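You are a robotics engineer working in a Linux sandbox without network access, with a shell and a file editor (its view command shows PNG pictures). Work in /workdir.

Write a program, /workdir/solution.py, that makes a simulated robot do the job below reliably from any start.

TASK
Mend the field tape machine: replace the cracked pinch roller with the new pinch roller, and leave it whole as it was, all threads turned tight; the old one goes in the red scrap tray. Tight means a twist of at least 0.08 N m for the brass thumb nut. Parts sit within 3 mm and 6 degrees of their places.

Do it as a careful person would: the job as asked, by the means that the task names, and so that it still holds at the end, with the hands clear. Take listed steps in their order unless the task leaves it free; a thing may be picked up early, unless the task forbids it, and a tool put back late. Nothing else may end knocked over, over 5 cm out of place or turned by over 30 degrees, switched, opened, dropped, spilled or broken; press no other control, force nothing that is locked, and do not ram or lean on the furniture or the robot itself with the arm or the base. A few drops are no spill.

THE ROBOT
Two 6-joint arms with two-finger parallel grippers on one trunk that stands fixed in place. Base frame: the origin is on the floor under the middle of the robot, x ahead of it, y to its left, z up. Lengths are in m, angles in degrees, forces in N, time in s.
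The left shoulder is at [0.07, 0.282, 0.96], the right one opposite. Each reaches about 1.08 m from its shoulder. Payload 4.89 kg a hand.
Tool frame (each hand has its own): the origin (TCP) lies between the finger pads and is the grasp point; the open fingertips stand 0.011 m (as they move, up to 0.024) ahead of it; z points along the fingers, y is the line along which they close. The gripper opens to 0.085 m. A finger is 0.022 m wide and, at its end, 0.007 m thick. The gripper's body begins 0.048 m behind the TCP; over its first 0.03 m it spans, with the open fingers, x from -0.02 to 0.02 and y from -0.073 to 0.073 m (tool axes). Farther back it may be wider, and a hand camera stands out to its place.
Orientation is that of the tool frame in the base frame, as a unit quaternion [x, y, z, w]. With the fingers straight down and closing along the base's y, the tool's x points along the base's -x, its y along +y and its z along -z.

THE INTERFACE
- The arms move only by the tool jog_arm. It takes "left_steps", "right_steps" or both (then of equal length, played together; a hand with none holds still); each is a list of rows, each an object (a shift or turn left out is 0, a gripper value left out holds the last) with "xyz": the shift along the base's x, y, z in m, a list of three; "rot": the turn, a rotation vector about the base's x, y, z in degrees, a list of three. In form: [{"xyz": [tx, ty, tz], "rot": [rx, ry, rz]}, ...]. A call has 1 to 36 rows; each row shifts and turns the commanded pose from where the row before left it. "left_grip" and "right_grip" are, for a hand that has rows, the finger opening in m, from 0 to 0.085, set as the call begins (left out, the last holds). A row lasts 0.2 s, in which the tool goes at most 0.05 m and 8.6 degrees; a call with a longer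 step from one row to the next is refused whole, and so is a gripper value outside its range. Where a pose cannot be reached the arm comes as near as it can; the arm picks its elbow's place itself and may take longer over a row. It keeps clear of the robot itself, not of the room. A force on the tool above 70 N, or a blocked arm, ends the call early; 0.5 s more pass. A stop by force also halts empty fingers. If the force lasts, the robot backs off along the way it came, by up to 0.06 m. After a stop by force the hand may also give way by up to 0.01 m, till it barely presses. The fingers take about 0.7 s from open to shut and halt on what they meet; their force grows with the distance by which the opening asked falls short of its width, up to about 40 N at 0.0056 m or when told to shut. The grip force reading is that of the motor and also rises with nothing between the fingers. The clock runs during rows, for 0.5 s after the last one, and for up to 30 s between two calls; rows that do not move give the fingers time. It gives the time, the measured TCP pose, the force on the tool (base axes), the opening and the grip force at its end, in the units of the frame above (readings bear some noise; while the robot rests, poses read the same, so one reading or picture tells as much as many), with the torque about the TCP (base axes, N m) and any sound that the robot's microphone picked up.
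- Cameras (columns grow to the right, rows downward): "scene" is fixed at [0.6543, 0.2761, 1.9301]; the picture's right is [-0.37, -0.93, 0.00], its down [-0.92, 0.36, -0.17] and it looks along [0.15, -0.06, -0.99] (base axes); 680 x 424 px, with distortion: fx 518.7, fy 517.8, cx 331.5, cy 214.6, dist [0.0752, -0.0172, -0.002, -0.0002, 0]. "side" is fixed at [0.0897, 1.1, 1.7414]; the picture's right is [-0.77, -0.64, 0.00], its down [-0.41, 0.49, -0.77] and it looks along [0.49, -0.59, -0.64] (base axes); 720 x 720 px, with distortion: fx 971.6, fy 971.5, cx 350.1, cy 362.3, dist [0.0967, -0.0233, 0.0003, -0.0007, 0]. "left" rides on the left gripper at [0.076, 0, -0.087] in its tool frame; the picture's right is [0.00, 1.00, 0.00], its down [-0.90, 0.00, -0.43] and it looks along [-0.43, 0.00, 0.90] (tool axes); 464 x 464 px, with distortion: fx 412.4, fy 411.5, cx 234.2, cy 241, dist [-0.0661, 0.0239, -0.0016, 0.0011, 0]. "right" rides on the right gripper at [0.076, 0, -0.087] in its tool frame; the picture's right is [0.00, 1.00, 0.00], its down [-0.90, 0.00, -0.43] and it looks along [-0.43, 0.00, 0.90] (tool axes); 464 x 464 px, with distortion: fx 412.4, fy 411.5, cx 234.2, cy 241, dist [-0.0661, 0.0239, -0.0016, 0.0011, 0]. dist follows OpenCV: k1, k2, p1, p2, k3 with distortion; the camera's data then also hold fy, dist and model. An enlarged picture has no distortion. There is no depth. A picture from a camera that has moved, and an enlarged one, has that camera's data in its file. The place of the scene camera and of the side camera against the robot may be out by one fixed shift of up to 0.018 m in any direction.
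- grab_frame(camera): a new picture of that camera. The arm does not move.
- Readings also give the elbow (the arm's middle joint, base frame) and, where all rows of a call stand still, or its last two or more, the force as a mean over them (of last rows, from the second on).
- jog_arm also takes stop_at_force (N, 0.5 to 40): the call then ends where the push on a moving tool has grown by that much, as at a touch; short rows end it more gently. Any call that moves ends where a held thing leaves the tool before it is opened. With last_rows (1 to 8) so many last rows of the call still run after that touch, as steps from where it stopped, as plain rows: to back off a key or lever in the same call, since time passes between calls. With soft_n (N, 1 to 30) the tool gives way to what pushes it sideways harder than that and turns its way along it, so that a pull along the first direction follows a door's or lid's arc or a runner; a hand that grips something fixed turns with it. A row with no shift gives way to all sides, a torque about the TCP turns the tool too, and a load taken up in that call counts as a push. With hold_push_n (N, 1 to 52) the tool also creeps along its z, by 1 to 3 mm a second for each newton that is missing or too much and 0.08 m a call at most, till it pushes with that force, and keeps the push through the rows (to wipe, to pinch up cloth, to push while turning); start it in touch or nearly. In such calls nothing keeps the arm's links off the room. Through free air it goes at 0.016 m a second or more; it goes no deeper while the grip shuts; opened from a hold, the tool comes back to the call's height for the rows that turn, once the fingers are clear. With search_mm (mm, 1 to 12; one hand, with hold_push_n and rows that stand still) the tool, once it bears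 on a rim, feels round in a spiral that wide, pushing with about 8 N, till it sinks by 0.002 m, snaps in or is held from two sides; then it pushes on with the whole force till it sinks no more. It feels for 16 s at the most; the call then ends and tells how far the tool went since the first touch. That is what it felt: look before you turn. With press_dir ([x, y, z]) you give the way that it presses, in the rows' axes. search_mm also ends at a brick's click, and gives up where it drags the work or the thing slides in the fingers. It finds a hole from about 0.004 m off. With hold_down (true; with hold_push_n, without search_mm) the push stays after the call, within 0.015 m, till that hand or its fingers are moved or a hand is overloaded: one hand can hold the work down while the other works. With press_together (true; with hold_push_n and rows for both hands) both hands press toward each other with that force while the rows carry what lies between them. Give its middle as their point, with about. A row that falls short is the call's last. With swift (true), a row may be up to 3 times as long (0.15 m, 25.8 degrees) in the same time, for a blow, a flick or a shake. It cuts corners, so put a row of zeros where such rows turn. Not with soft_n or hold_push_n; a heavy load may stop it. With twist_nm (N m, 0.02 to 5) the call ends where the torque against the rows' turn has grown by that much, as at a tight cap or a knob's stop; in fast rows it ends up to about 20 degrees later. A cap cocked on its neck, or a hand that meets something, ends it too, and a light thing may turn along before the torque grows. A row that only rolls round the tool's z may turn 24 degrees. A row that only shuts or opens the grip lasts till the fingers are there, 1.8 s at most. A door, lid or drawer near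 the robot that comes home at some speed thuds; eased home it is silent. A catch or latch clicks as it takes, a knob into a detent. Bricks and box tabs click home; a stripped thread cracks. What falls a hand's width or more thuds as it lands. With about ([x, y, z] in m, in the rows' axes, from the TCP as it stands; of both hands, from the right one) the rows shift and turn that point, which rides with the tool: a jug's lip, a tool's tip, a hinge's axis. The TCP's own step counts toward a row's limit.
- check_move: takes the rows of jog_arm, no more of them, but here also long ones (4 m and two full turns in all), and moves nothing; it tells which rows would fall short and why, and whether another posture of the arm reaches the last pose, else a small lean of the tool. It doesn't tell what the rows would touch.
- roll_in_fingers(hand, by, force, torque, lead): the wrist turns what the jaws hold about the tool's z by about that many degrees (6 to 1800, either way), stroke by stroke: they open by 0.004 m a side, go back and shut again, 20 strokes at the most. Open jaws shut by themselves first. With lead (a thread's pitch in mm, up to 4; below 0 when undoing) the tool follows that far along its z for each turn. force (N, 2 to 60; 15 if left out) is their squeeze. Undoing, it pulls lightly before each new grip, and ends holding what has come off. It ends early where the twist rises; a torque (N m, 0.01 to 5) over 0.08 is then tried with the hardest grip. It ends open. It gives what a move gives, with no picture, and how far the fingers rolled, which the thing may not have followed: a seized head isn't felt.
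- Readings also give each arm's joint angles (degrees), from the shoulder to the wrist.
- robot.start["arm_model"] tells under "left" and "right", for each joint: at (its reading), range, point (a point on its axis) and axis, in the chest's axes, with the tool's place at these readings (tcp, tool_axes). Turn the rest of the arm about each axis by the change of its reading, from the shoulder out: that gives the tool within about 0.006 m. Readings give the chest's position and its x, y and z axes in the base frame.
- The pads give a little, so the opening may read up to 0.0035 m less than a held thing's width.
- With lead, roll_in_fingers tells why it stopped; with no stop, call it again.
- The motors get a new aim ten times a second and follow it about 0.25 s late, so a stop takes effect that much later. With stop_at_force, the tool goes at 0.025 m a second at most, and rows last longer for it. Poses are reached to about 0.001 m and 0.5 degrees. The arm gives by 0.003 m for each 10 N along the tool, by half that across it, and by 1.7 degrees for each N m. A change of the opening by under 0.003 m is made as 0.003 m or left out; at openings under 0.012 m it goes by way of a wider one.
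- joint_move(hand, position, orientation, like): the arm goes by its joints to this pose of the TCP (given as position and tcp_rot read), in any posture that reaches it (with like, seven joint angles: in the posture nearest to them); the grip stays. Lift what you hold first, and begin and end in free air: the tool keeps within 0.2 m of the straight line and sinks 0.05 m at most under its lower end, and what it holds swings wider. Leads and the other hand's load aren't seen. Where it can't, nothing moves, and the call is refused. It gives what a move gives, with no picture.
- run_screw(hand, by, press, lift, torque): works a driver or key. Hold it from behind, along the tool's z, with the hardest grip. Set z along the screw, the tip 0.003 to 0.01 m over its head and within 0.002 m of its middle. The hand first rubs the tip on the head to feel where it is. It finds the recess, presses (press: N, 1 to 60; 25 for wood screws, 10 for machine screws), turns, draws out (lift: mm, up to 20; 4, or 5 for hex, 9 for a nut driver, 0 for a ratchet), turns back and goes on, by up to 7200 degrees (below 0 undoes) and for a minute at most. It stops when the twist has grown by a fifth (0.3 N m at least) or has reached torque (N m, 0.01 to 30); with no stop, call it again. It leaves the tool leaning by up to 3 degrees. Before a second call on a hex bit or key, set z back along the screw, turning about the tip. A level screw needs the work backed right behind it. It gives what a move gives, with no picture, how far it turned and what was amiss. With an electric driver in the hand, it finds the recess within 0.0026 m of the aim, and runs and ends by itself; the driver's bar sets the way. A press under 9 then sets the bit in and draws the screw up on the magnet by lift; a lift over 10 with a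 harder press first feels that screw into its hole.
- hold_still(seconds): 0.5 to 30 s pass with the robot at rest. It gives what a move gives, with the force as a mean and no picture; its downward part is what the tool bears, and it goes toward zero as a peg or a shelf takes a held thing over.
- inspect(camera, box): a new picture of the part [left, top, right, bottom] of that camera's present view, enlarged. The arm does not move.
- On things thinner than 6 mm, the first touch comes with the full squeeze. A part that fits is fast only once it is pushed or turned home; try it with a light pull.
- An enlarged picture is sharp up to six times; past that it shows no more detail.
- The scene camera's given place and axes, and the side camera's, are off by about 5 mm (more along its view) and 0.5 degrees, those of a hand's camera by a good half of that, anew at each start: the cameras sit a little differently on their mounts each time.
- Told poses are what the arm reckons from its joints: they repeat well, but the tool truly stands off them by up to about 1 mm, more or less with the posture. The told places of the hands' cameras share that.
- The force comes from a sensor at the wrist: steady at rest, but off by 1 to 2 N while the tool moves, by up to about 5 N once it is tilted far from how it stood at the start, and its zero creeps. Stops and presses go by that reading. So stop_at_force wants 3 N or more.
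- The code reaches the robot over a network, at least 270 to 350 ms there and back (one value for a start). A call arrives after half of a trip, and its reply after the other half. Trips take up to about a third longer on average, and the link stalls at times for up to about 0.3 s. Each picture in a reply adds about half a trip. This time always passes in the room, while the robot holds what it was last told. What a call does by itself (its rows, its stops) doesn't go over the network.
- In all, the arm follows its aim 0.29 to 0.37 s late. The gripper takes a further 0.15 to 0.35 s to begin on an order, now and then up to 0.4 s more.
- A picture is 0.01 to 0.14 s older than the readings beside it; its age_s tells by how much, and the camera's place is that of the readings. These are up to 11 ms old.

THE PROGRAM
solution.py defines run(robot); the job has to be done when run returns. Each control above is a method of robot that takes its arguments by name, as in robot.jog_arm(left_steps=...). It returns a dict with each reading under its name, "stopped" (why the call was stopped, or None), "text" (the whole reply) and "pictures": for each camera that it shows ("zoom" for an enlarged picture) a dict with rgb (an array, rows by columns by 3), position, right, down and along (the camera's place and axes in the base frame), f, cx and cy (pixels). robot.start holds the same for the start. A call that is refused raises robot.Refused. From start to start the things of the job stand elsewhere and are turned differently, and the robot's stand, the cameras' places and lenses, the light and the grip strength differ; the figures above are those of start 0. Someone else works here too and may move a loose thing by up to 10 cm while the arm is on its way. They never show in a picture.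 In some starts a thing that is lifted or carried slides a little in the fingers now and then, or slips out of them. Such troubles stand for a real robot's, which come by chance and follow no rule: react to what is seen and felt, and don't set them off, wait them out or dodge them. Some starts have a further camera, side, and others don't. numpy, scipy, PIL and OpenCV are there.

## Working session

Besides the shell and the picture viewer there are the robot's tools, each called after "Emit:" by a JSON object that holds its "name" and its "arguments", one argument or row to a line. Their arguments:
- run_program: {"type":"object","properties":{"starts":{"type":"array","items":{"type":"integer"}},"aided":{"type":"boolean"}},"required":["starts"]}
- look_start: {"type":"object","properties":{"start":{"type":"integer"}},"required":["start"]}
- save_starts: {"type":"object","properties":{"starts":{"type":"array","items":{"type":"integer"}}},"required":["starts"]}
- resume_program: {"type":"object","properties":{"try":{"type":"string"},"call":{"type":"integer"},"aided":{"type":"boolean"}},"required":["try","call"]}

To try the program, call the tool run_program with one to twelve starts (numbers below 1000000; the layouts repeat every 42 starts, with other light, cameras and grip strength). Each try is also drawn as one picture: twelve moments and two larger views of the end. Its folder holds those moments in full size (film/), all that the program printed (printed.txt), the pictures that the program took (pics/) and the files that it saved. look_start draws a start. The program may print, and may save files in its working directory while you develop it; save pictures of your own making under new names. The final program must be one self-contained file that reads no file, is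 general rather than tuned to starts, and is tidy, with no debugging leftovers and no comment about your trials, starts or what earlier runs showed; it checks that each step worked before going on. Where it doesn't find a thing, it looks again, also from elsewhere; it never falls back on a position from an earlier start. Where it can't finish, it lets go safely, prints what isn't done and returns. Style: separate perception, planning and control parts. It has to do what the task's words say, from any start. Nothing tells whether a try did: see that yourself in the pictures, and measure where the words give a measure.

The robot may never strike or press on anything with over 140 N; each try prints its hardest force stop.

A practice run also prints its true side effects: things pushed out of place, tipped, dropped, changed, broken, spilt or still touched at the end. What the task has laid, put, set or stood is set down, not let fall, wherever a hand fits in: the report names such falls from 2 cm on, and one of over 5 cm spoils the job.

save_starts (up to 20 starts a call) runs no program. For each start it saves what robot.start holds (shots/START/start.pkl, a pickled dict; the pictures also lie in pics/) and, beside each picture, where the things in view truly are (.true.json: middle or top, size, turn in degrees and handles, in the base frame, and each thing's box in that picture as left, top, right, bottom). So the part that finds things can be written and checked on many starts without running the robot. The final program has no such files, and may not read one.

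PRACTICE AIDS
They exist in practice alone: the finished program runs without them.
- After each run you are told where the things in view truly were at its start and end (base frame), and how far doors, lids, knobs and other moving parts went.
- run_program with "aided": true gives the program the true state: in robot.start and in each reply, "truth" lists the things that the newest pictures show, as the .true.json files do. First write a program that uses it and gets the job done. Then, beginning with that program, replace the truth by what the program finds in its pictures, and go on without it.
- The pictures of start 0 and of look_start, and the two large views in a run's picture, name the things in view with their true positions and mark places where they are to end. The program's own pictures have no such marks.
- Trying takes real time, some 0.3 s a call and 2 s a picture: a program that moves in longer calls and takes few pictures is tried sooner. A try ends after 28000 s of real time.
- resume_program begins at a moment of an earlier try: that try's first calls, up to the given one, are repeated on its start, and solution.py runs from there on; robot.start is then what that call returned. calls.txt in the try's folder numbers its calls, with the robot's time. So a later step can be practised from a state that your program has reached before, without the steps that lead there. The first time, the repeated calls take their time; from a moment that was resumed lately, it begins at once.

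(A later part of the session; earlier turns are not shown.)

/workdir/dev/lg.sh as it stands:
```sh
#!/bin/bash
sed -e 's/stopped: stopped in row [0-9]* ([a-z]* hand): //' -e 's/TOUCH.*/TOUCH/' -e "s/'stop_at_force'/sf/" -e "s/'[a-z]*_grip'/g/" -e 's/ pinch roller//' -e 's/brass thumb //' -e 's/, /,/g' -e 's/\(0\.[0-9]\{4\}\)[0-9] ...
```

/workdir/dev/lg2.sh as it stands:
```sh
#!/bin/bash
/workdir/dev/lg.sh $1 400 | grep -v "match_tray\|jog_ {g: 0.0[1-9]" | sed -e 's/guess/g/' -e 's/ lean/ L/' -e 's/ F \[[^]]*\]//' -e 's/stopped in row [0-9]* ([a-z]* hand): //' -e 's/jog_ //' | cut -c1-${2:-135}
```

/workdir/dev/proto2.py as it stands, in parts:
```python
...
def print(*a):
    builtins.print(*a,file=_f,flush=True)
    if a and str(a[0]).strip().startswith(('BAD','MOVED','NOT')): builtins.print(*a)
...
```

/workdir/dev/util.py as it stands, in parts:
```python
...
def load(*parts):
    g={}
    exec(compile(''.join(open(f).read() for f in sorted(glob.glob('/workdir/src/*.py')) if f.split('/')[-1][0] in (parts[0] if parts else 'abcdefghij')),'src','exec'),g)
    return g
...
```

Emit:
{"name": "run_program", "arguments": {
  "starts": [93,3,19,28,29,30,31,32],
  "aided": true
}}

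```text
start 93: the program ran to its end; ended at 1107 s after 333 calls; force stops 0; side effects: none; picture: runs/023_start93/film.png
truly, at the start (base frame, m): new pinch roller middle [0.757, 0.073, 0.768], turned 156.0 degrees; head cover middle [0.761, 0.305, 0.853], turned -90.0 degrees; red scrap tray top [0.815, -0.11, 0.759], turned -90.0 degrees; red scrap tray middle [0.815, -0.11, 0.767], turned -90.0 degrees; tape machine leaflet middle [0.813, 0.7, 0.888], turned -87.0 degrees; spare roller tray middle [0.82, 0.045, 0.761], turned -91.0 degrees
truly, at the end (base frame, m): new pinch roller middle [0.757, 0.269, 0.844], turned 156.0 degrees; roller collar middle [0.758, 0.269, 0.855], turned -90.0 degrees; brass thumb nut middle [0.758, 0.269, 0.864], turned -107.0 degrees; head cover middle [0.761, 0.305, 0.853], turned -90.0 degrees; cracked pinch roller middle [0.814, -0.11, 0.766], turned -91.0 degrees; red scrap tray top [0.815, -0.11, 0.759], turned -90.0 degrees; field tape machine middle [0.819, 0.305, 0.811], turned -90.0 degrees; plectrum middle [0.754, -0.379, 0.76], turned -142.0 degrees; pick dish middle [0.77, -0.38, 0.765], turned 0.0 degrees; plectrum middle [0.785, -0.375, 0.76], turned -142.0 degrees
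truly, parts that move: tape eraser erase button slides from 0 (shut) to 4 (open) mm: -0 at the start, -0 to -0 on the way, -0 at the end; battery tester test button slides from 0 (shut) to 4 (open) mm: -0 at the start, -0 to -0 on the way, -0 at the end; mixer synth fader slides from 0 (shut) to 75 (open) mm: -0 at the start, -0 to -0 on the way, -0 at the end; mixer drums fader slides from 0 (shut) to 75 (open) mm: -0 at the start, -0 to -0 on the way, -0 at the end; mixer tape fader slides from 0 (shut) to 75 (open) mm: -0 at the start, -0 to -0 on the way, -0 at the end; lead tester test button slides from 0 (shut) to 4 (open) mm: -0 at the start, -0 to -0 on the way, -0 at the end
The thumb nut slid past its thread, so it is upside down; turning it over.
The new pinch roller is fitted, the machine is whole and the cracked roller is in the scrap tray.
t 1106.7 pictures 85 real 1291

start 3: the program ran to its end; ended at 1215 s after 390 calls; force stops 0; side effects: none; picture: runs/023_start3/film.png
truly, at the start (base frame, m): new pinch roller middle [0.857, -0.046, 0.768], turned 155.0 degrees; head cover middle [0.811, 0.255, 0.853], turned -90.0 degrees; red scrap tray top [0.865, -0.16, 0.759], turned -90.0 degrees
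truly, at the end (base frame, m): new pinch roller middle [0.807, 0.219, 0.844], turned -130.0 degrees; roller collar middle [0.808, 0.219, 0.855], turned -88.0 degrees; brass thumb nut middle [0.808, 0.219, 0.864], turned -146.0 degrees; head cover middle [0.811, 0.255, 0.853], turned -90.0 degrees; cracked pinch roller middle [0.862, -0.157, 0.766], turned -88.0 degrees; red scrap tray top [0.865, -0.16, 0.759], turned -90.0 degrees; field tape machine middle [0.869, 0.255, 0.811], turned -90.0 degrees
truly, parts that move: battery tester test button slides from 0 (shut) to 4 (open) mm: -0 at the start, -0 to -0 on the way, -0 at the end; tape eraser erase button slides from 0 (shut) to 4 (open) mm: -0 at the start, -0 to -0 on the way, -0 at the end; mixer synth fader slides from 0 (shut) to 75 (open) mm: -0 at the start, -0 to -0 on the way, -0 at the end; mixer drums fader slides from 0 (shut) to 75 (open) mm: -0 at the start, -0 to -0 on the way, -0 at the end; mixer tape fader slides from 0 (shut) to 75 (open) mm: -0 at the start, -0 to -0 on the way, -0 at the end; lead tester test button slides from 0 (shut) to 4 (open) mm: -0 at the start, -0 to -0 on the way, -0 at the end
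The head cover is not where it should be; looking for it.
The thumb nut slid past its thread, so it is upside down; turning it over.
The head cover is not where it should be; looking for it.
The new pinch roller is fitted, the machine is whole and the cracked roller is in the scrap tray.
t 1214.9 pictures 97 real 1394

start 19: the program ran to its end; ended at 1831 s after 604 calls; force stops 0; side effects: none; picture: runs/023_start19/film.png
truly, at the start (base frame, m): new pinch roller middle [0.992, 0.017, 0.768], turned -37.0 degrees; head cover middle [0.861, 0.305, 0.853], turned -90.0 degrees; red scrap tray top [0.915, -0.11, 0.759], turned -90.0 degrees
truly, at the end (base frame, m): new pinch roller middle [0.858, 0.269, 0.844], turned -37.0 degrees; roller collar middle [0.858, 0.27, 0.855], turned -90.0 degrees; brass thumb nut middle [0.858, 0.27, 0.864], turned -134.0 degrees; head cover middle [0.861, 0.306, 0.853], turned -90.0 degrees; cracked pinch roller middle [0.913, -0.107, 0.766], turned -119.0 degrees; red scrap tray top [0.915, -0.11, 0.759], turned -90.0 degrees
truly, parts that move: tape eraser erase button slides from 0 (shut) to 4 (open) mm: -0 at the start, -0 to -0 on the way, -0 at the end; battery tester test button slides from 0 (shut) to 4 (open) mm: -0 at the start, -0 to -0 on the way, -0 at the end; mixer synth fader slides from 0 (shut) to 75 (open) mm: -0 at the start, -0 to -0 on the way, -0 at the end; mixer drums fader slides from 0 (shut) to 75 (open) mm: -0 at the start, -0 to -0 on the way, -0 at the end; mixer tape fader slides from 0 (shut) to 75 (open) mm: -0 at the start, -0 to -0 on the way, -0 at the end; lead tester test button slides from 0 (shut) to 4 (open) mm: -0 at the start, -0 to -0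 on the way, -0 at the end
The brass thumb nut is not where it should be; looking for it.
The brass thumb nut is not where it should be; looking for it.
The brass thumb nut is not where it should be; looking for it.
The brass thumb nut is not where it should be; looking for it.
The thumb nut slid past its thread, so it is upside down; turning it over.
The brass thumb nut is not where it should be; looking for it.
The brass thumb nut is not where it should be; looking for it.
The head cover is not where it should be; looking for it.
The new pinch roller is fitted, the machine is whole and the cracked roller is in the scrap tray.
t 1830.7 pictures 181 real 2004

start 28: the program ran to its end; ended at 712 s after 213 calls; force stops 0; side effects: none; picture: runs/023_start28/film.png
truly, at the start (base frame, m): new pinch roller middle [0.787, -0.02, 0.768], turned 101.0 degrees; head cover middle [0.811, 0.205, 0.853], turned -90.0 degrees; red scrap tray top [0.865, -0.21, 0.759], turned -90.0 degrees
truly, at the end (base frame, m): new pinch roller middle [0.808, 0.169, 0.844], turned -170.0 degrees; roller collar middle [0.808, 0.168, 0.855], turned -90.0 degrees; brass thumb nut middle [0.803, 0.259, 0.839], turned -159.0 degrees; head cover middle [0.906, 0.28, 0.866], turned -180.0 degrees; cracked pinch roller middle [0.863, -0.206, 0.766], turned -91.0 degrees; red scrap tray top [0.865, -0.21, 0.759], turned -90.0 degrees
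truly, parts that move: tape eraser erase button slides from 0 (shut) to 4 (open) mm: -0 at the start, -0 to -0 on the way, -0 at the end; battery tester test button slides from 0 (shut) to 4 (open) mm: -0 at the start, -0 to -0 on the way, -0 at the end; mixer synth fader slides from 0 (shut) to 75 (open) mm: -0 at the start, -0 to -0 on the way, -0 at the end; mixer drums fader slides from 0 (shut) to 75 (open) mm: -0 at the start, -0 to -0 on the way, -0 at the end; mixer tape fader slides from 0 (shut) to 75 (open) mm: -0 at the start, -0 to -0 on the way, -0 at the end; lead tester test button slides from 0 (shut) to 4 (open) mm: -0 at the start, -0 to -0 on the way, -0 at the end
The head cover is not where it should be; looking for it.
The brass thumb nut is not where it should be; looking for it.
The brass thumb nut is not where it should be; looking for it.
The brass thumb nut is not where it should be; looking for it.
The brass thumb nut is not where it should be; looking for it.
The brass thumb nut is not where it should be; looking for it.
The brass thumb nut is not where it should be; looking for it.
The brass thumb nut is not where it should be; looking for it.
The brass thumb nut is not where it should be; looking for it.
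Stopped because the brass thumb nut didn't get to the plate. Not done: flip, fit the thumb nut, tighten the thumb nut, arm, put the cover back.
t 711.5 pictures 65 real 898

start 29: the program ran to its end; ended at 1326 s after 410 calls; force stops 0; side effects: none; picture: runs/023_start29/film.png
truly, at the start (base frame, m): new pinch roller middle [0.933, -0.073, 0.768], turned 88.0 degrees; head cover middle [0.811, 0.155, 0.853], turned -90.0 degrees; red scrap tray top [0.865, -0.26, 0.759], turned -90.0 degrees; red scrap tray middle [0.865, -0.26, 0.767], turned -90.0 degrees; spare roller tray middle [0.868, -0.11, 0.761], turned -91.0 degrees
truly, at the end (base frame, m): new pinch roller middle [0.808, 0.119, 0.844], turned -148.0 degrees; roller collar middle [0.808, 0.119, 0.855], turned -112.0 degrees; brass thumb nut middle [0.808, 0.119, 0.864], turned 112.0 degrees; head cover middle [0.811, 0.155, 0.853], turned -90.0 degrees; cracked pinch roller middle [0.864, -0.257, 0.766], turned -90.0 degrees; red scrap tray top [0.865, -0.26, 0.759], turned -90.0 degrees
truly, parts that move: tape eraser erase button slides from 0 (shut) to 4 (open) mm: -0 at the start, -0 to -0 on the way, -0 at the end; battery tester test button slides from 0 (shut) to 4 (open) mm: -0 at the start, -0 to -0 on the way, -0 at the end; mixer synth fader slides from 0 (shut) to 75 (open) mm: -0 at the start, -0 to -0 on the way, -0 at the end; mixer drums fader slides from 0 (shut) to 75 (open) mm: -0 at the start, -0 to -0 on the way, -0 at the end; mixer tape fader slides from 0 (shut) to 75 (open) mm: -0 at the start, -0 to -0 on the way, -0 at the end; lead tester test button slides from 0 (shut) to 4 (open) mm: -0 at the start, -0 to -0 on the way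, -0 at the end
The head cover is not where it should be; looking for it.
The head cover is not where it should be; looking for it.
The head cover is not where it should be; looking for it.
The new pinch roller is not where it should be; looking for it.
The new pinch roller is not where it should be; looking for it.
The brass thumb nut is not where it should be; looking for it.
The thumb nut slid past its thread, so it is upside down; turning it over.
The new pinch roller is fitted, the machine is whole and the cracked roller is in the scrap tray.
t 1325.4 pictures 112 real 1519

start 30: the program ran to its end; ended at 718 s after 208 calls; force stops 0; side effects: none; picture: runs/023_start30/film.png
truly, at the start (base frame, m): new pinch roller middle [0.936, -0.016, 0.768], turned -50.0 degrees; head cover middle [0.811, 0.205, 0.853], turned -90.0 degrees; red scrap tray top [0.865, -0.21, 0.759], turned -90.0 degrees; field tape machine middle [0.869, 0.205, 0.811], turned -90.0 degrees
truly, at the end (base frame, m): new pinch roller middle [0.808, 0.168, 0.844], turned -65.0 degrees; roller collar middle [0.808, 0.168, 0.855], turned -90.0 degrees; brass thumb nut middle [0.803, 0.256, 0.839], turned -178.0 degrees; head cover middle [0.907, 0.281, 0.866], turned -180.0 degrees; cracked pinch roller middle [0.861, -0.208, 0.766], turned -90.0 degrees; red scrap tray top [0.865, -0.21, 0.759], turned -90.0 degrees
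truly, parts that move: tape eraser erase button slides from 0 (shut) to 4 (open) mm: -0 at the start, -0 to -0 on the way, -0 at the end; battery tester test button slides from 0 (shut) to 4 (open) mm: -0 at the start, -0 to -0 on the way, -0 at the end; mixer synth fader slides from 0 (shut) to 75 (open) mm: -0 at the start, -0 to -0 on the way, -0 at the end; mixer drums fader slides from 0 (shut) to 75 (open) mm: -0 at the start, -0 to -0 on the way, -0 at the end; mixer tape fader slides from 0 (shut) to 75 (open) mm: -0 at the start, -0 to -0 on the way, -0 at the end; lead tester test button slides from 0 (shut) to 4 (open) mm: -0 at the start, -0 to -0 on the way, -0 at the end
The brass thumb nut is not where it should be; looking for it.
The brass thumb nut is not where it should be; looking for it.
The brass thumb nut is not where it should be; looking for it.
The brass thumb nut is not where it should be; looking for it.
The brass thumb nut is not where it should be; looking for it.
The brass thumb nut is not where it should be; looking for it.
The brass thumb nut is not where it should be; looking for it.
The brass thumb nut is not where it should be; looking for it.
Stopped because the brass thumb nut didn't get to the plate. Not done: flip, fit the thumb nut, tighten the thumb nut, arm, put the cover back.
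t 717.5 pictures 64 real 855

start 31: the program ran to its end; ended at 1211 s after 384 calls; force stops 0; side effects: none; picture: runs/023_start31/film.png
truly, at the start (base frame, m): new pinch roller middle [0.807, -0.075, 0.768], turned -46.0 degrees; head cover middle [0.761, 0.155, 0.853], turned -90.0 degrees; red scrap tray top [0.815, -0.26, 0.759], turned -90.0 degrees; tape machine leaflet middle [0.797, 0.544, 0.888], turned -91.0 degrees; field tape machine middle [0.819, 0.155, 0.811], turned -90.0 degrees
truly, at the end (base frame, m): new pinch roller middle [0.758, 0.119, 0.844], turned -46.0 degrees; roller collar middle [0.758, 0.119, 0.855], turned -91.0 degrees; brass thumb nut middle [0.758, 0.119, 0.864], turned 112.0 degrees; head cover middle [0.761, 0.155, 0.853], turned -90.0 degrees; cracked pinch roller middle [0.813, -0.257, 0.766], turned -91.0 degrees; red scrap tray top [0.815, -0.26, 0.759], turned -90.0 degrees; tape machine leaflet middle [0.797, 0.544, 0.888], turned -91.0 degrees; pick dish middle [0.77, -0.53, 0.765], turned 0.0 degrees; field tape machine middle [0.819, 0.155, 0.811], turned -90.0 degrees
truly, parts that move: tape eraser erase button slides from 0 (shut) to 4 (open) mm: -0 at the start, -0 to -0 on the way, -0 at the end; battery tester test button slides from 0 (shut) to 4 (open) mm: -0 at the start, -0 to -0 on the way, -0 at the end; mixer synth fader slides from 0 (shut) to 75 (open) mm: -0 at the start, -0 to -0 on the way, -0 at the end; mixer drums fader slides from 0 (shut) to 75 (open) mm: -0 at the start, -0 to -0 on the way, -0 at the end; mixer tape fader slides from 0 (shut) to 75 (open) mm: -0 at the start, -0 to -0 on the way, -0 at the end; lead tester test button slides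 from 0 (shut) to 4 (open) mm: -0 at the start, -0 to -0 on the way, -0 at the end
The head cover is not where it should be; looking for it.
The brass thumb nut is not where it should be; looking for it.
The thumb nut slid past its thread, so it is upside down; turning it over.
The head cover is not where it should be; looking for it.
The new pinch roller is fitted, the machine is whole and the cracked roller is in the scrap tray.
t 1211.3 pictures 99 real 1399

start 32: the program ran to its end; ended at 644 s after 186 calls; force stops 0; side effects: none; picture: runs/023_start32/film.png
truly, at the start (base frame, m): new pinch roller middle [0.887, -0.053, 0.768], turned 132.0 degrees; head cover middle [0.761, 0.255, 0.853], turned -90.0 degrees; red scrap tray top [0.815, -0.16, 0.759], turned -90.0 degrees; red scrap tray middle [0.815, -0.16, 0.767], turned -90.0 degrees; field tape machine middle [0.819, 0.255, 0.811], turned -90.0 degrees; spare roller tray middle [0.807, -0.013, 0.761], turned -94.0 degrees; tape machine leaflet middle [0.805, 0.649, 0.888], turned -88.0 degrees
truly, at the end (base frame, m): new pinch roller middle [0.758, 0.219, 0.844], turned 132.0 degrees; roller collar middle [0.758, 0.219, 0.855], turned -90.0 degrees; brass thumb nut middle [0.748, 0.307, 0.839], turned -145.0 degrees; head cover middle [0.855, 0.329, 0.866], turned 180.0 degrees; cracked pinch roller middle [0.815, -0.158, 0.766], turned -79.0 degrees; red scrap tray top [0.815, -0.16, 0.759], turned -90.0 degrees; field tape machine middle [0.819, 0.255, 0.811], turned -90.0 degrees; plectrum middle [0.754, -0.429, 0.76], turned -142.0 degrees; pick dish middle [0.77, -0.43, 0.765], turned 0.0 degrees; plectrum middle [0.785, -0.425, 0.76], turned -142.0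 degrees
truly, parts that move: tape eraser erase button slides from 0 (shut) to 4 (open) mm: -0 at the start, -0 to -0 on the way, -0 at the end; battery tester test button slides from 0 (shut) to 4 (open) mm: -0 at the start, -0 to -0 on the way, -0 at the end; mixer synth fader slides from 0 (shut) to 75 (open) mm: -0 at the start, -0 to -0 on the way, -0 at the end; mixer drums fader slides from 0 (shut) to 75 (open) mm: -0 at the start, -0 to -0 on the way, -0 at the end; mixer tape fader slides from 0 (shut) to 75 (open) mm: -0 at the start, -0 to -0 on the way, -0 at the end; lead tester test button slides from 0 (shut) to 4 (open) mm: -0 at the start, -0 to -0 on the way, -0 at the end
The head cover is not where it should be; looking for it.
The cracked pinch roller is not where it should be; looking for it.
Stopped because the right arm can't get where it has to go. Not done: flip, fit the thumb nut, tighten the thumb nut, arm, put the cover back.
t 643.8 pictures 51 real 788
```

```bash
cd /workdir; for s in 28 30 32; do echo "=== $s"; dev/lg2.sh 023_start$s 150 | sed -n '/== flip/,$p' | head -22; done
```

```text
=== 28
 597.7 == flip
 597.7 plan_pickup right yaw -0 tilt 40.0
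 610.8 sight #48 r nut  q 0.58/-9.00 OK g [-15.0,51.3,9.0] shift [-0.6,0.9,2.2] L 0.4 err [-0.4,0.6,1.7] tilt 0
 617.3   r {sf: 7} [0.7849,0.2576,0.8645] op 0.0296
 619.1   r {g: 0.0} [0.7843,0.2581,0.8669] op 0.0
 637.1 sight #50 l nut  q 0.59/0.45 OK g [-8.3,53.3,9.0] shift [1.0,0.3,0.0] L 0.0 err [0.8,-1.0,-0.5] tilt 0
 637.1 plan_pickup None
 646.2 sight #52 l nut  q 0.57/0.42 OK g [-8.4,53.8,9.0] shift [0.9,-0.1,0.0] L 0.0 err [0.6,-1.0,-0.5] tilt 0
 655.6 sight #54 l nut  q 0.54/0.37 OK g [-8.4,52.5,9.0] shift [0.8,1.2,0.0] L 0.0 err [0.6,-1.0,-0.5] tilt 0
 664.7 sight #56 l nut  q 0.56/0.40 OK g [-8.4,52.5,9.0] shift [0.8,1.2,0.0] L 0.0 err [0.5,-1.0,-0.5] tilt 0
 674.2 sight #58 l nut  q 0.57/0.45 OK g [-8.4,52.5,9.0] shift [0.8,1.2,0.0] L 0.0 err [0.5,-1.0,-0.5] tilt 0
 683.3 sight #60 l nut  q 0.54/0.38 OK g [-8.4,52.5,9.0] shift [0.8,1.2,0.0] L 0.0 err [0.6,-1.0,-0.5] tilt 0
 692.6 sight #62 l nut  q 0.58/0.43 OK g [-8.4,52.5,9.0] shift [0.8,1.2,0.0] L 0.0 err [0.6,-1.0,-0.5] tilt 0
 701.6 sight #64 l nut  q 0.56/0.40 OK g [-8.4,52.5,9.0] shift [0.8,1.2,0.0] L 0.0 err [0.6,-1.0,-0.5] tilt 0
=== 30
 603.4 == flip
 603.4 plan_pickup right yaw -0 tilt 40.0
 616.3 sight #47 r nut  q 0.70/-9.00 OK g [-14.9,51.4,9.0] shift [-1.6,0.0,1.1] L 0.3 err [-1.4,0.4,1.2] tilt 0
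 623.2   r {sf: 7} [0.7814,0.2558,0.8627] op 0.0304
 625.2   r {g: 0.0} [0.7807,0.256,0.8642] op 0.0
 643.8 sight #49 l nut  q 0.65/0.47 OK g [-8.4,51.4,9.0] shift [0.7,-0.1,0.0] L 0.0 err [0.4,0.2,0.1] tilt 0
 643.8 plan_pickup None
 652.7 sight #51 l nut  q 0.66/0.54 OK g [-8.9,52.0,9.0] shift [1.3,-0.3,0.0] L 0.0 err [0.5,0.6,0.1] tilt 0
 661.8 sight #53 l nut  q 0.67/0.55 OK g [-8.9,51.9,9.0] shift [1.3,-0.3,0.0] L 0.0 err [0.5,0.5,0.1] tilt 0
 670.9 sight #55 l nut  q 0.67/0.54 OK g [-8.9,52.0,9.0] shift [1.3,-0.3,0.0] L 0.0 err [0.5,0.6,0.1] tilt 0
 680.1 sight #57 l nut  q 0.66/0.51 OK g [-8.9,51.9,9.0] shift [1.3,-0.4,0.0] L 0.0 err [0.5,0.4,0.1] tilt 0
 689.2 sight #59 l nut  q 0.66/0.54 OK g [-8.9,51.9,9.0] shift [1.3,-0.4,0.0] L 0.0 err [0.5,0.4,0.1] tilt 0
 698.4 sight #61 l nut  q 0.67/0.55 OK g [-8.9,51.9,9.0] shift [1.3,-0.3,0.0] L 0.0 err [0.5,0.5,0.1] tilt 0
 707.7 sight #63 l nut  q 0.68/0.54 OK g [-8.9,52.0,9.0] shift [1.3,-0.4,0.0] L 0.0 err [0.5,0.5,0.1] tilt 0
=== 32
 624.7 == flip
 624.7 plan_pickup right yaw -0 tilt 40.0
 634.6   r {} [0.7138,0.2354,0.9119] op 0.0852 right hand out of reach,approached as far as the arm can: row 22 (row 22: the arm would meet the other 
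 636.4   r {} [0.7138,0.2353,0.9119] op 0.0852 right hand out of reach,approached as far as the arm can: row 3 (row 3: the arm would meet the other ar
 638.0   r {} [0.7138,0.2353,0.9119] op 0.0852 right hand out of reach,approached as far as the arm can: row 3 (row 3: the arm would meet the other ar
```

```bash
cd /workdir; for s in 93 3 19 29 31; do echo "=== $s"; dev/lg2.sh 023_start$s 150 | sed -n '/== flip/,/== tighten/p' | grep -v "held\|{sf: [45]}" | awk '/plan_pickup/{p=$0} /sight/{s=$0} /sf: 7/{d=$0} /g: 0.0\}/{ if (p !~ /tilt -?0.0/) print p " | " substr(s,9) " | " substr(d,20) substr($0,20)} /DROP|==|MISSED/{print}' | sed -e 's/plan_pickup //' -e 's/sight //' -e 's/\/-9.00//' | cut -c1-250; done
```

```text
=== 93
 552.9 == flip
 583.2 right yaw -0 tilt 40.0 | ight #47 r nut  q 0.72 OK g [-6.3,-238.0,-64.0] shift [0.2,0.8,0.0] L 0.0 err [0.3,1.0,-0.0] tilt 0 | [0.7438,0.0688,0.7886] op 0.0305 [0.7438,0.0688,0.7887] op 0.0179
 627.1 right yaw -60 tilt 10.0 | ight #50 r nut  q 0.64 OK g [-10.0,-218.4,-58.9] shift [-0.1,0.1,-0.7] L 90.0 err [0.3,0.9,0.4] tilt 90 | [0.7477,0.0898,0.7902] op 0.026 [0.7476,0.0899,0.7903] op 0.0188
 689.1 DROP flipped
 689.1 == fit the thumb nut
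 748.8 right yaw -0 tilt 40.0 | ight #65 r nut  q 0.72 OK g [-7.3,-237.4,-64.0] shift [-0.2,0.3,0.0] L 0.0 | [0.7413,0.0689,0.7874] op 0.03 [0.7415,0.0689,0.7877] op 0.0179
 788.9 right yaw -59 tilt 10.0 | ight #68 r nut  q 0.63 OK g [-4.2,-214.3,-59.2] shift [-0.1,-0.4,-0.4] L 90.0 err [0.1,0.4,0.4] tilt 90 | [0.7541,0.0936,0.7897] op 0.03 [0.7541,0.0936,0.7898] op 0.0188
 850.4 == tighten the thumb nut
=== 3
 630.7 == flip
 659.6 right yaw 0 tilt 40.0 | ight #55 r nut  q 0.73 OK g [-15.3,-234.2,-64.0] shift [-0.3,0.5,1.5] L 0.2 err [0.5,1.6,0.9] tilt 0 | [0.7854,0.0219,0.7895] op 0.0299 [0.7854,0.022,0.7896] op 0.018
 695.7 right yaw -60 tilt 10.0 | ight #58 r nut  q 0.66 OK g [-17.8,-215.4,-59.6] shift [0.7,-1.0,0.0] L 90.0 err [0.9,-0.1,-0.2] tilt 90 | [0.7929,0.0409,0.7895] op 0.0299 [0.7929,0.0409,0.7896] op 0.0187
 758.1 DROP flipped
 758.1 == fit the thumb nut
 813.9 right yaw 0 tilt 40.0 | ight #73 r nut  q 0.74 OK g [-16.0,-234.0,-64.0] shift [-0.6,0.4,1.4] L 0.3 err [0.4,0.6,0.8] tilt 180 | [0.7844,0.0213,0.7905] op 0.0296 [0.7844,0.0214,0.7906] op 0.0184
 848.7 right yaw -56 tilt 10.0 | ight #76 r nut  q 0.59 OK g [-13.6,-211.9,-59.6] shift [0.8,-0.9,0.0] L 90.0 err [1.2,-0.5,-0.2] tilt 90 | [0.7966,0.0448,0.7917] op 0.0299 [0.7966,0.0447,0.7917] op 0.0187
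 911.8 == tighten the thumb nut
=== 19
 626.2 == flip
 657.2 right yaw 0 tilt 40.0 | ight #52 r nut  q 0.80 OK g [-13.7,-264.3,-64.0] shift [2.4,1.6,0.0] L 0.0 err [2.9,1.3,0.3] tilt 0 | [0.8392,0.0421,0.7891] op 0.03 [0.8392,0.0421,0.7892] op 0.018
 774.0 #61 r nut  q 0.24/0.05 MISSED g [257.6,-294.7,-65.6] truly [-0.1,-223.1,-60.3] 90
 774.0 #62 r nut  q 0.41/-0.03 MISSED g [196.1,-173.3,-65.6] truly [-0.1,-223.1,-60.3] 90
 774.0 #63 r nut  q 0.56/0.28 MISSED g [-1.4,-221.9,-59.6] truly [-0.1,-223.1,-60.3] 90
 774.0 #64 r nut  q 0.41/-0.31 MISSED g [202.6,-185.0,-65.6] truly [-0.1,-223.1,-60.3] 90
 785.4 #66 r nut  q 0.65/0.23 MISSED g [1.8,-221.6,-59.6] truly [-0.1,-223.1,-60.3] 90
 785.4 #67 r nut  q 0.27/0.04 MISSED g [207.2,-165.5,-65.6] truly [-0.1,-223.1,-60.3] 90
 785.4 #68 r nut  q 0.32/-0.09 MISSED g [196.7,-179.5,-65.6] truly [-0.1,-223.1,-60.3] 90
 785.4 #69 r nut  q 0.32/0.12 MISSED g [42.6,-403.8,-52.0] truly [-0.1,-223.1,-60.3] 90
 804.9 #71 l nut  q 0.62/0.55 MISSED g [-10.5,-38.5,34.3] truly [-0.1,-223.1,-60.3] 90
 882.5 #79 r nut  q 0.53/0.24 MISSED g [-1.5,-222.4,-59.6] truly [-0.1,-223.1,-60.3] 90
 882.5 #80 r nut  q 0.37/0.02 MISSED g [265.3,-297.9,-65.6] truly [-0.1,-223.1,-60.3] 90
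 882.5 #81 r nut  q 0.46/0.00 MISSED g [198.6,-181.6,-65.6] truly [-0.1,-223.1,-60.3] 90
 882.5 #82 r nut  q 0.25/-0.09 MISSED g [210.4,-168.7,-65.6] truly [-0.1,-223.1,-60.3] 90
 894.2 #84 r nut  q 0.65/0.26 MISSED g [1.5,-221.6,-59.6] truly [-0.1,-223.1,-60.3] 90
 894.2 #85 r nut  q 0.53/0.08 MISSED g [195.1,-171.8,-65.6] truly [-0.1,-223.1,-60.3] 90
 894.2 #86 r nut  q 0.33/0.00 MISSED g [199.0,-182.2,-65.6] truly [-0.1,-223.1,-60.3] 90
 894.2 #87 r nut  q 0.32/0.15 MISSED g [43.6,-403.9,-52.0] truly [-0.1,-223.1,-60.3] 90
 913.7 #89 l nut  q 0.61/0.43 MISSED g [-10.0,-39.1,34.3] truly [-0.1,-223.1,-60.3] 90
 992.1 #97 r nut  q 0.49/0.28 MISSED g [0.0,-222.2,-59.6] truly [-0.1,-223.1,-60.3] 90
 992.1 #98 r nut  q 0.32/0.22 MISSED g [209.3,-168.4,-65.6] truly [-0.1,-223.1,-60.3] 90
 992.1 #99 r nut  q 0.30/0.11 MISSED g [265.5,-296.3,-70.0] truly [-0.1,-223.1,-60.3] 90
 992.1 #100 r nut  q 0.46/-0.04 MISSED g [201.4,-182.7,-65.6] truly [-0.1,-223.1,-60.3] 90
1003.9 #102 r nut  q 0.65/0.17 MISSED g [1.3,-221.5,-59.6] truly [-0.1,-223.1,-60.3] 90
1003.9 #103 r nut  q 0.27/0.02 MISSED g [208.0,-165.4,-65.6] truly [-0.1,-223.1,-60.3] 90
1003.9 #104 r nut  q 0.36/0.17 MISSED g [47.3,-406.3,-47.6] truly [-0.1,-223.1,-60.3] 90
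1003.9 #105 r nut  q 0.29/-0.03 MISSED g [198.8,-183.3,-65.6] truly [-0.1,-223.1,-60.3] 90
1023.7 #107 l nut  q 0.50/0.41 MISSED g [-9.5,-39.0,34.3] truly [-0.1,-223.1,-60.3] 90
1101.8 #115 r nut  q 0.27/-0.11 MISSED g [-3.2,-223.0,-64.0] truly [-0.1,-223.1,-60.3] 90
1101.8 #116 r nut  q 0.28/-0.00 MISSED g [208.7,-168.0,-65.6] truly [-0.1,-223.1,-60.3] 90
1101.8 #117 r nut  q 0.24/0.09 MISSED g [258.5,-293.3,-65.6] truly [-0.1,-223.1,-60.3] 90
1101.8 #118 r nut  q 0.39/0.01 MISSED g [200.8,-182.3,-65.6] truly [-0.1,-223.1,-60.3] 90
1129.6 left yaw 91 tilt -30.0 | ight #121 l nut  q 0.65 OK g [0.3,-222.5,-58.2] shift [0.2,-1.1,-1.4] L 90.0 err [0.6,-0.5,0.7] tilt 90 | [0.8617,0.086,0.7912] op 0.0292 [0.8616,0.0856,0.7914] op 0.0188
1193.1 DROP flipped
1193.1 == fit the thumb nut
1257.2 right yaw 0 tilt 40.0 | ight #138 r nut  q 0.78 OK g [-14.1,-264.1,-64.0] shift [1.8,1.5,0.0] L 0.0 err [1.9,1.4,0.3] tilt 180 | [0.8401,0.0427,0.7898] op 0.0296 [0.8397,0.0428,0.7886] op 0.018
1372.2 #147 r nut  q 0.47/0.11 MISSED g [0.3,-220.1,-59.6] truly [0.9,-221.1,-60.3] 90
1372.2 #148 r nut  q 0.26/0.08 MISSED g [208.3,-167.6,-65.6] truly [0.9,-221.1,-60.3] 90
1372.2 #149 r nut  q 0.25/0.08 MISSED g [256.7,-294.3,-65.6] truly [0.9,-221.1,-60.3] 90
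1372.2 #150 r nut  q 0.33/-0.08 MISSED g [197.8,-181.9,-65.6] truly [0.9,-221.1,-60.3] 90
1477.1 left yaw 90 tilt -25.0 | ight #160 l nut  q 0.70 OK g [1.9,-220.3,-59.6] shift [-0.4,-1.3,0.3] L 87.6 err [0.6,-0.5,1.0] tilt 90 | [0.8651,0.0917,0.7902] op 0.03 [0.8651,0.0916,0.7903] op 0.0188
1538.2 == tighten the thumb nut
=== 29
 771.1 == flip
 771.1 right yaw 0 tilt 40.0 | ight #68 r nut  q 0.69 OK g [-15.0,51.2,9.0] shift [-1.1,1.2,2.3] L 0.6 err [-0.7,1.4,2.2] tilt 0 | [0.7859,0.2082,0.8628] op 0.03 [0.7859,0.2082,0.863] op 0.0184
 809.3 right yaw -60 tilt 20.0 | ight #71 r nut  q 0.71 OK g [-11.2,-222.2,-59.6] shift [-0.3,-0.6,0.0] L 90.0 err [1.6,-0.9,0.3] tilt 90 | [0.7992,-0.0627,0.7894] op 0.03 [0.7992,-0.0627,0.7895] op 0.0189
 874.2 left yaw -90 tilt 5.0 | ight #79 l nut  q 0.76 OK g [-12.9,-83.4,5.0] shift [-0.5,-0.0,0.0] L 0.0 err [-0.7,-0.4,-0.1] tilt 180 | [0.7981,0.0722,0.8576] op 0.0297 [0.7981,0.0722,0.8577] op 0.0189
 913.0 DROP flipped
 913.0 == fit the thumb nut
 971.2 right yaw 0 tilt 40.0 | ight #91 r nut  q 0.81 OK g [-11.7,-241.3,-64.0] shift [-0.1,0.8,2.0] L 0.7 err [0.3,0.5,1.9] tilt 180 | [0.7902,-0.0842,0.7904] op 0.0297 [0.7903,-0.0842,0.7896] op 0.0181
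1011.0 right yaw -60 tilt 20.0 | ight #94 r nut  q 0.68 OK g [-12.2,-221.8,-59.6] shift [0.1,-0.9,0.0] L 90.0 err [2.0,-0.7,0.3] tilt 90 | [0.7982,-0.0622,0.7892] op 0.03 [0.7982,-0.0622,0.7892] op 0.0189
1074.8 == tighten the thumb nut
=== 31
 590.9 == flip
 590.9 right yaw 0 tilt 40.0 | ight #49 r nut  q 0.65 OK g [-14.3,51.9,9.0] shift [-0.8,-0.1,1.7] L 0.4 err [-0.6,0.5,1.0] tilt 0 | [0.7351,0.208,0.8644] op 0.0305 [0.735,0.208,0.8644] op 0.0179
 628.2 right yaw -29 tilt 20.0 | ight #52 r nut  q 0.59 OK g [-37.2,-228.4,-59.6] shift [0.7,-0.2,0.0] L 90.0 err [0.7,-0.1,-0.3] tilt 90 | [0.7216,-0.07,0.7883] op 0.03 [0.7215,-0.0699,0.7884] op 0.0188
 708.5 left yaw -75 tilt -10.0 | ight #61 l nut  q 0.75 OK g [-28.5,-207.1,-64.0] shift [0.1,-0.5,0.0] L 0.0 | [0.7343,-0.0547,0.79] op 0.0297 [0.7343,-0.0547,0.7901] op 0.0188
 747.1 DROP flipped
 747.1 == fit the thumb nut
 803.8 right yaw 30 tilt 40.0 | ight #73 r nut  q 0.65 OK g [-37.5,-226.1,-64.0] shift [1.7,0.5,0.0] L 0.0 err [1.3,0.9,-0.7] tilt 180 | [0.717,-0.0743,0.787] op 0.03 [0.717,-0.0743,0.7872] op 0.0179
 844.9 right yaw -31 tilt 20.0 | ight #76 r nut  q 0.64 OK g [-35.9,-227.6,-58.6] shift [0.2,-0.2,-1.0] L 90.0 err [0.6,-0.2,-0.3] tilt 90 | [0.7229,-0.0684,0.7894] op 0.03 [0.723,-0.0683,0.7895] op 0.0188
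 908.1 == tighten the thumb nut
```

```bash
cd /workdir; dev/lg2.sh 023_start19 170 | sed -n '/== flip/,/DROP flipped/p' | grep -v "MISSED g \[\(19\|20\|21\|25\|26\|4\)" | head -48; python - <<'EOF'
import pickle,numpy as np
L=[];R=[]
for s in range(44):
    st=pickle.load(open(f'/workdir/shots/{s}/start.pkl','rb')); L.append(st['left_position']); R.append(st['right_position'])
print(np.min(L,0),np.max(L,0),np.min(R,0),np.max(R,0)); print(np.round(sorted(L,key=lambda p:-p[1])[:8],2))
EOF
```

```text
 626.2 == flip
 626.2 plan_pickup left yaw 0 tilt 0.0
 630.0 sight #48 l nut  q 0.72/-9.00 OK g [-14.0,51.8,9.0] shift [-0.1,0.2,0.0] L 0.0 err [0.3,0.0,0.3] tilt 0
 637.0   l {sf: 7} [0.8481,0.3577,0.8609] op 0.0316
 638.8   l {g: 0.0} [0.8481,0.3578,0.861] op 0.018
 640.9 sight #49 l nut held q 0.65/-9.00 OK g [-14.3,51.8,20.3] shift [-0.2,0.6,1.1] L 0.7 err [-0.2,0.5,0.6] tilt 1
 640.9 plan_carry spare tray yaw 0 tilt -0.5
 647.6 sight #50 l nut held q 0.72/-9.00 OK g [-14.5,-263.7,-55.3] shift [-0.1,0.0,0.1] L 0.3 err [-0.4,0.3,1.0] tilt 1
 647.6 plan_carry spare tray yaw 0 tilt -0.3
 653.1   l {sf: 4} [0.8489,0.041,0.788] op 0.018 TOUCH
 657.2 sight #51 l nut  q 0.77/-9.00 OK g [-14.5,-264.1,-62.8] shift [0.8,-0.1,-1.2] L 0.0 err [0.5,-0.2,0.3] tilt 0
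 657.2 plan_pickup right yaw 0 tilt 40.0
 670.9 sight #52 r nut  q 0.80/-9.00 OK g [-13.7,-264.3,-64.0] shift [2.4,1.6,0.0] L 0.0 err [2.9,1.3,0.3] tilt 0
 677.7   r {sf: 7} [0.8392,0.0421,0.7891] op 0.03
 679.3   r {g: 0.0} [0.8392,0.0421,0.7892] op 0.018
 681.4 sight #53 r nut held q 0.65/-9.00 OK g [-11.1,-262.7,-52.4] shift [-2.3,0.5,1.1] L 3.0 err [0.8,1.8,1.0] tilt 1
 681.4 plan_carry spare tray yaw -90 tilt -40.0
 692.6   r {sf: 4} [0.8651,0.064,0.7872] op 0.018 TOUCH
 696.7 sight #54 r nut  q 0.60/-9.00 OK g [3.6,-221.3,-56.1] shift [-3.3,-1.3,-3.5] L 90.0 err [0.4,0.5,0.7] tilt 90
 696.7 plan_pickup left yaw 90 tilt -30.0
 707.8 sight #55 l nut  q 0.64/-9.00 OK g [0.3,-222.5,-59.6] shift [0.6,-0.1,0.0] L 90.0 err [1.0,0.4,0.7] tilt 90
 714.6   l {sf: 7} [0.8626,0.0878,0.7929] op 0.03
 719.5 sight #56 l nut  q 0.68/-9.00 OK g [0.9,-222.6,-59.6] shift [-0.1,-0.0,0.0] L 90.0 err [1.0,0.4,0.7] tilt 90
 719.5 plan_pickup left yaw 89 tilt -30.0
 726.2   l {sf: 7} [0.8627,0.0879,0.793] op 0.03
 731.0 sight #57 l nut  q 0.67/-9.00 OK g [0.9,-222.7,-59.6] shift [-0.1,-0.3,0.0] L 90.0 err [0.9,0.1,0.7] tilt 90
 737.7   l {sf: 7} [0.8631,0.0876,0.7928] op 0.03
 742.7 sight #58 l nut  q 0.64/-9.00 OK g [0.8,-222.9,-59.6] shift [-0.5,0.1,0.0] L 90.0 err [0.4,0.3,0.7] tilt 90
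 742.7 plan_pickup left yaw 90 tilt -30.0
 749.7   l {sf: 7} [0.8623,0.0877,0.7927] op 0.03
 774.0 sight #63 r nut  q 0.56/0.28 MISSED g [-1.4,-221.9,-59.6] truly [-0.1,-223.1,-60.3] 90
 785.4 sight #66 r nut  q 0.65/0.23 MISSED g [1.8,-221.6,-59.6] truly [-0.1,-223.1,-60.3] 90
 804.9 sight #71 l nut  q 0.62/0.55 MISSED g [-10.5,-38.5,34.3] truly [-0.1,-223.1,-60.3] 90
 804.9 sight #72 l nut  q 0.78/0.44 OK g [0.7,-224.6,-59.6] shift [0.1,1.3,0.0] L 90.0 err [0.9,-0.2,0.7] tilt 90
 819.1 sight #73 l nut  q 0.62/-9.00 OK g [0.9,-223.3,-59.6] shift [-0.7,0.4,0.0] L 90.0 err [0.2,0.2,0.7] tilt 90
 825.8   l {sf: 7} [0.8631,0.0872,0.7923] op 0.0304
 830.6 sight #74 l nut  q 0.67/-9.00 OK g [0.2,-222.8,-59.6] shift [-0.2,-0.1,0.0] L 90.0 err [0.1,0.2,0.7] tilt 90
 837.2   l {sf: 7} [0.8624,0.0871,0.7922] op 0.0304
 842.1 sight #75 l nut  q 0.61/-9.00 OK g [0.0,-222.9,-59.6] shift [0.7,0.2,0.0] L 90.0 err [0.8,0.3,0.7] tilt 90
 848.8   l {sf: 7} [0.8634,0.0871,0.7926] op 0.0304
 853.6 sight #76 l nut  q 0.63/-9.00 OK g [0.7,-222.7,-59.6] shift [-0.1,-0.2,0.0] L 90.0 err [0.7,0.1,0.7] tilt 90
 860.4   l {sf: 7} [0.8632,0.0876,0.7926] op 0.0304
 882.5 sight #79 r nut  q 0.53/0.24 MISSED g [-1.5,-222.4,-59.6] truly [-0.1,-223.1,-60.3] 90
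 894.2 sight #84 r nut  q 0.65/0.26 MISSED g [1.5,-221.6,-59.6] truly [-0.1,-223.1,-60.3] 90
 913.7 sight #89 l nut  q 0.61/0.43 MISSED g [-10.0,-39.1,34.3] truly [-0.1,-223.1,-60.3] 90
 913.7 sight #90 l nut  q 0.78/0.57 OK g [1.2,-223.8,-59.6] shift [-0.3,0.8,0.0] L 90.0 err [1.0,0.0,0.7] tilt 90
 928.0 sight #91 l nut  q 0.67/-9.00 OK g [0.9,-223.0,-59.6] shift [0.0,0.2,0.0] L 90.0 err [1.0,0.3,0.7] tilt 90
 934.9   l {sf: 7} [0.8634,0.0868,0.7925] op 0.03
[0.4713 0.1511 1.0514] [0.6712 0.476  1.159 ] [ 0.4726 -0.3148  1.0528] [ 0.6351 -0.0332  1.1559]
[[0.62 0.48 1.11]
 [0.67 0.43 1.1 ]
 [0.64 0.41 1.07]
 [0.63 0.41 1.1 ]
 [0.64 0.41 1.07]
 [0.65 0.4  1.12]
 [0.63 0.4  1.09]
 [0.53 0.39 1.06]]
```

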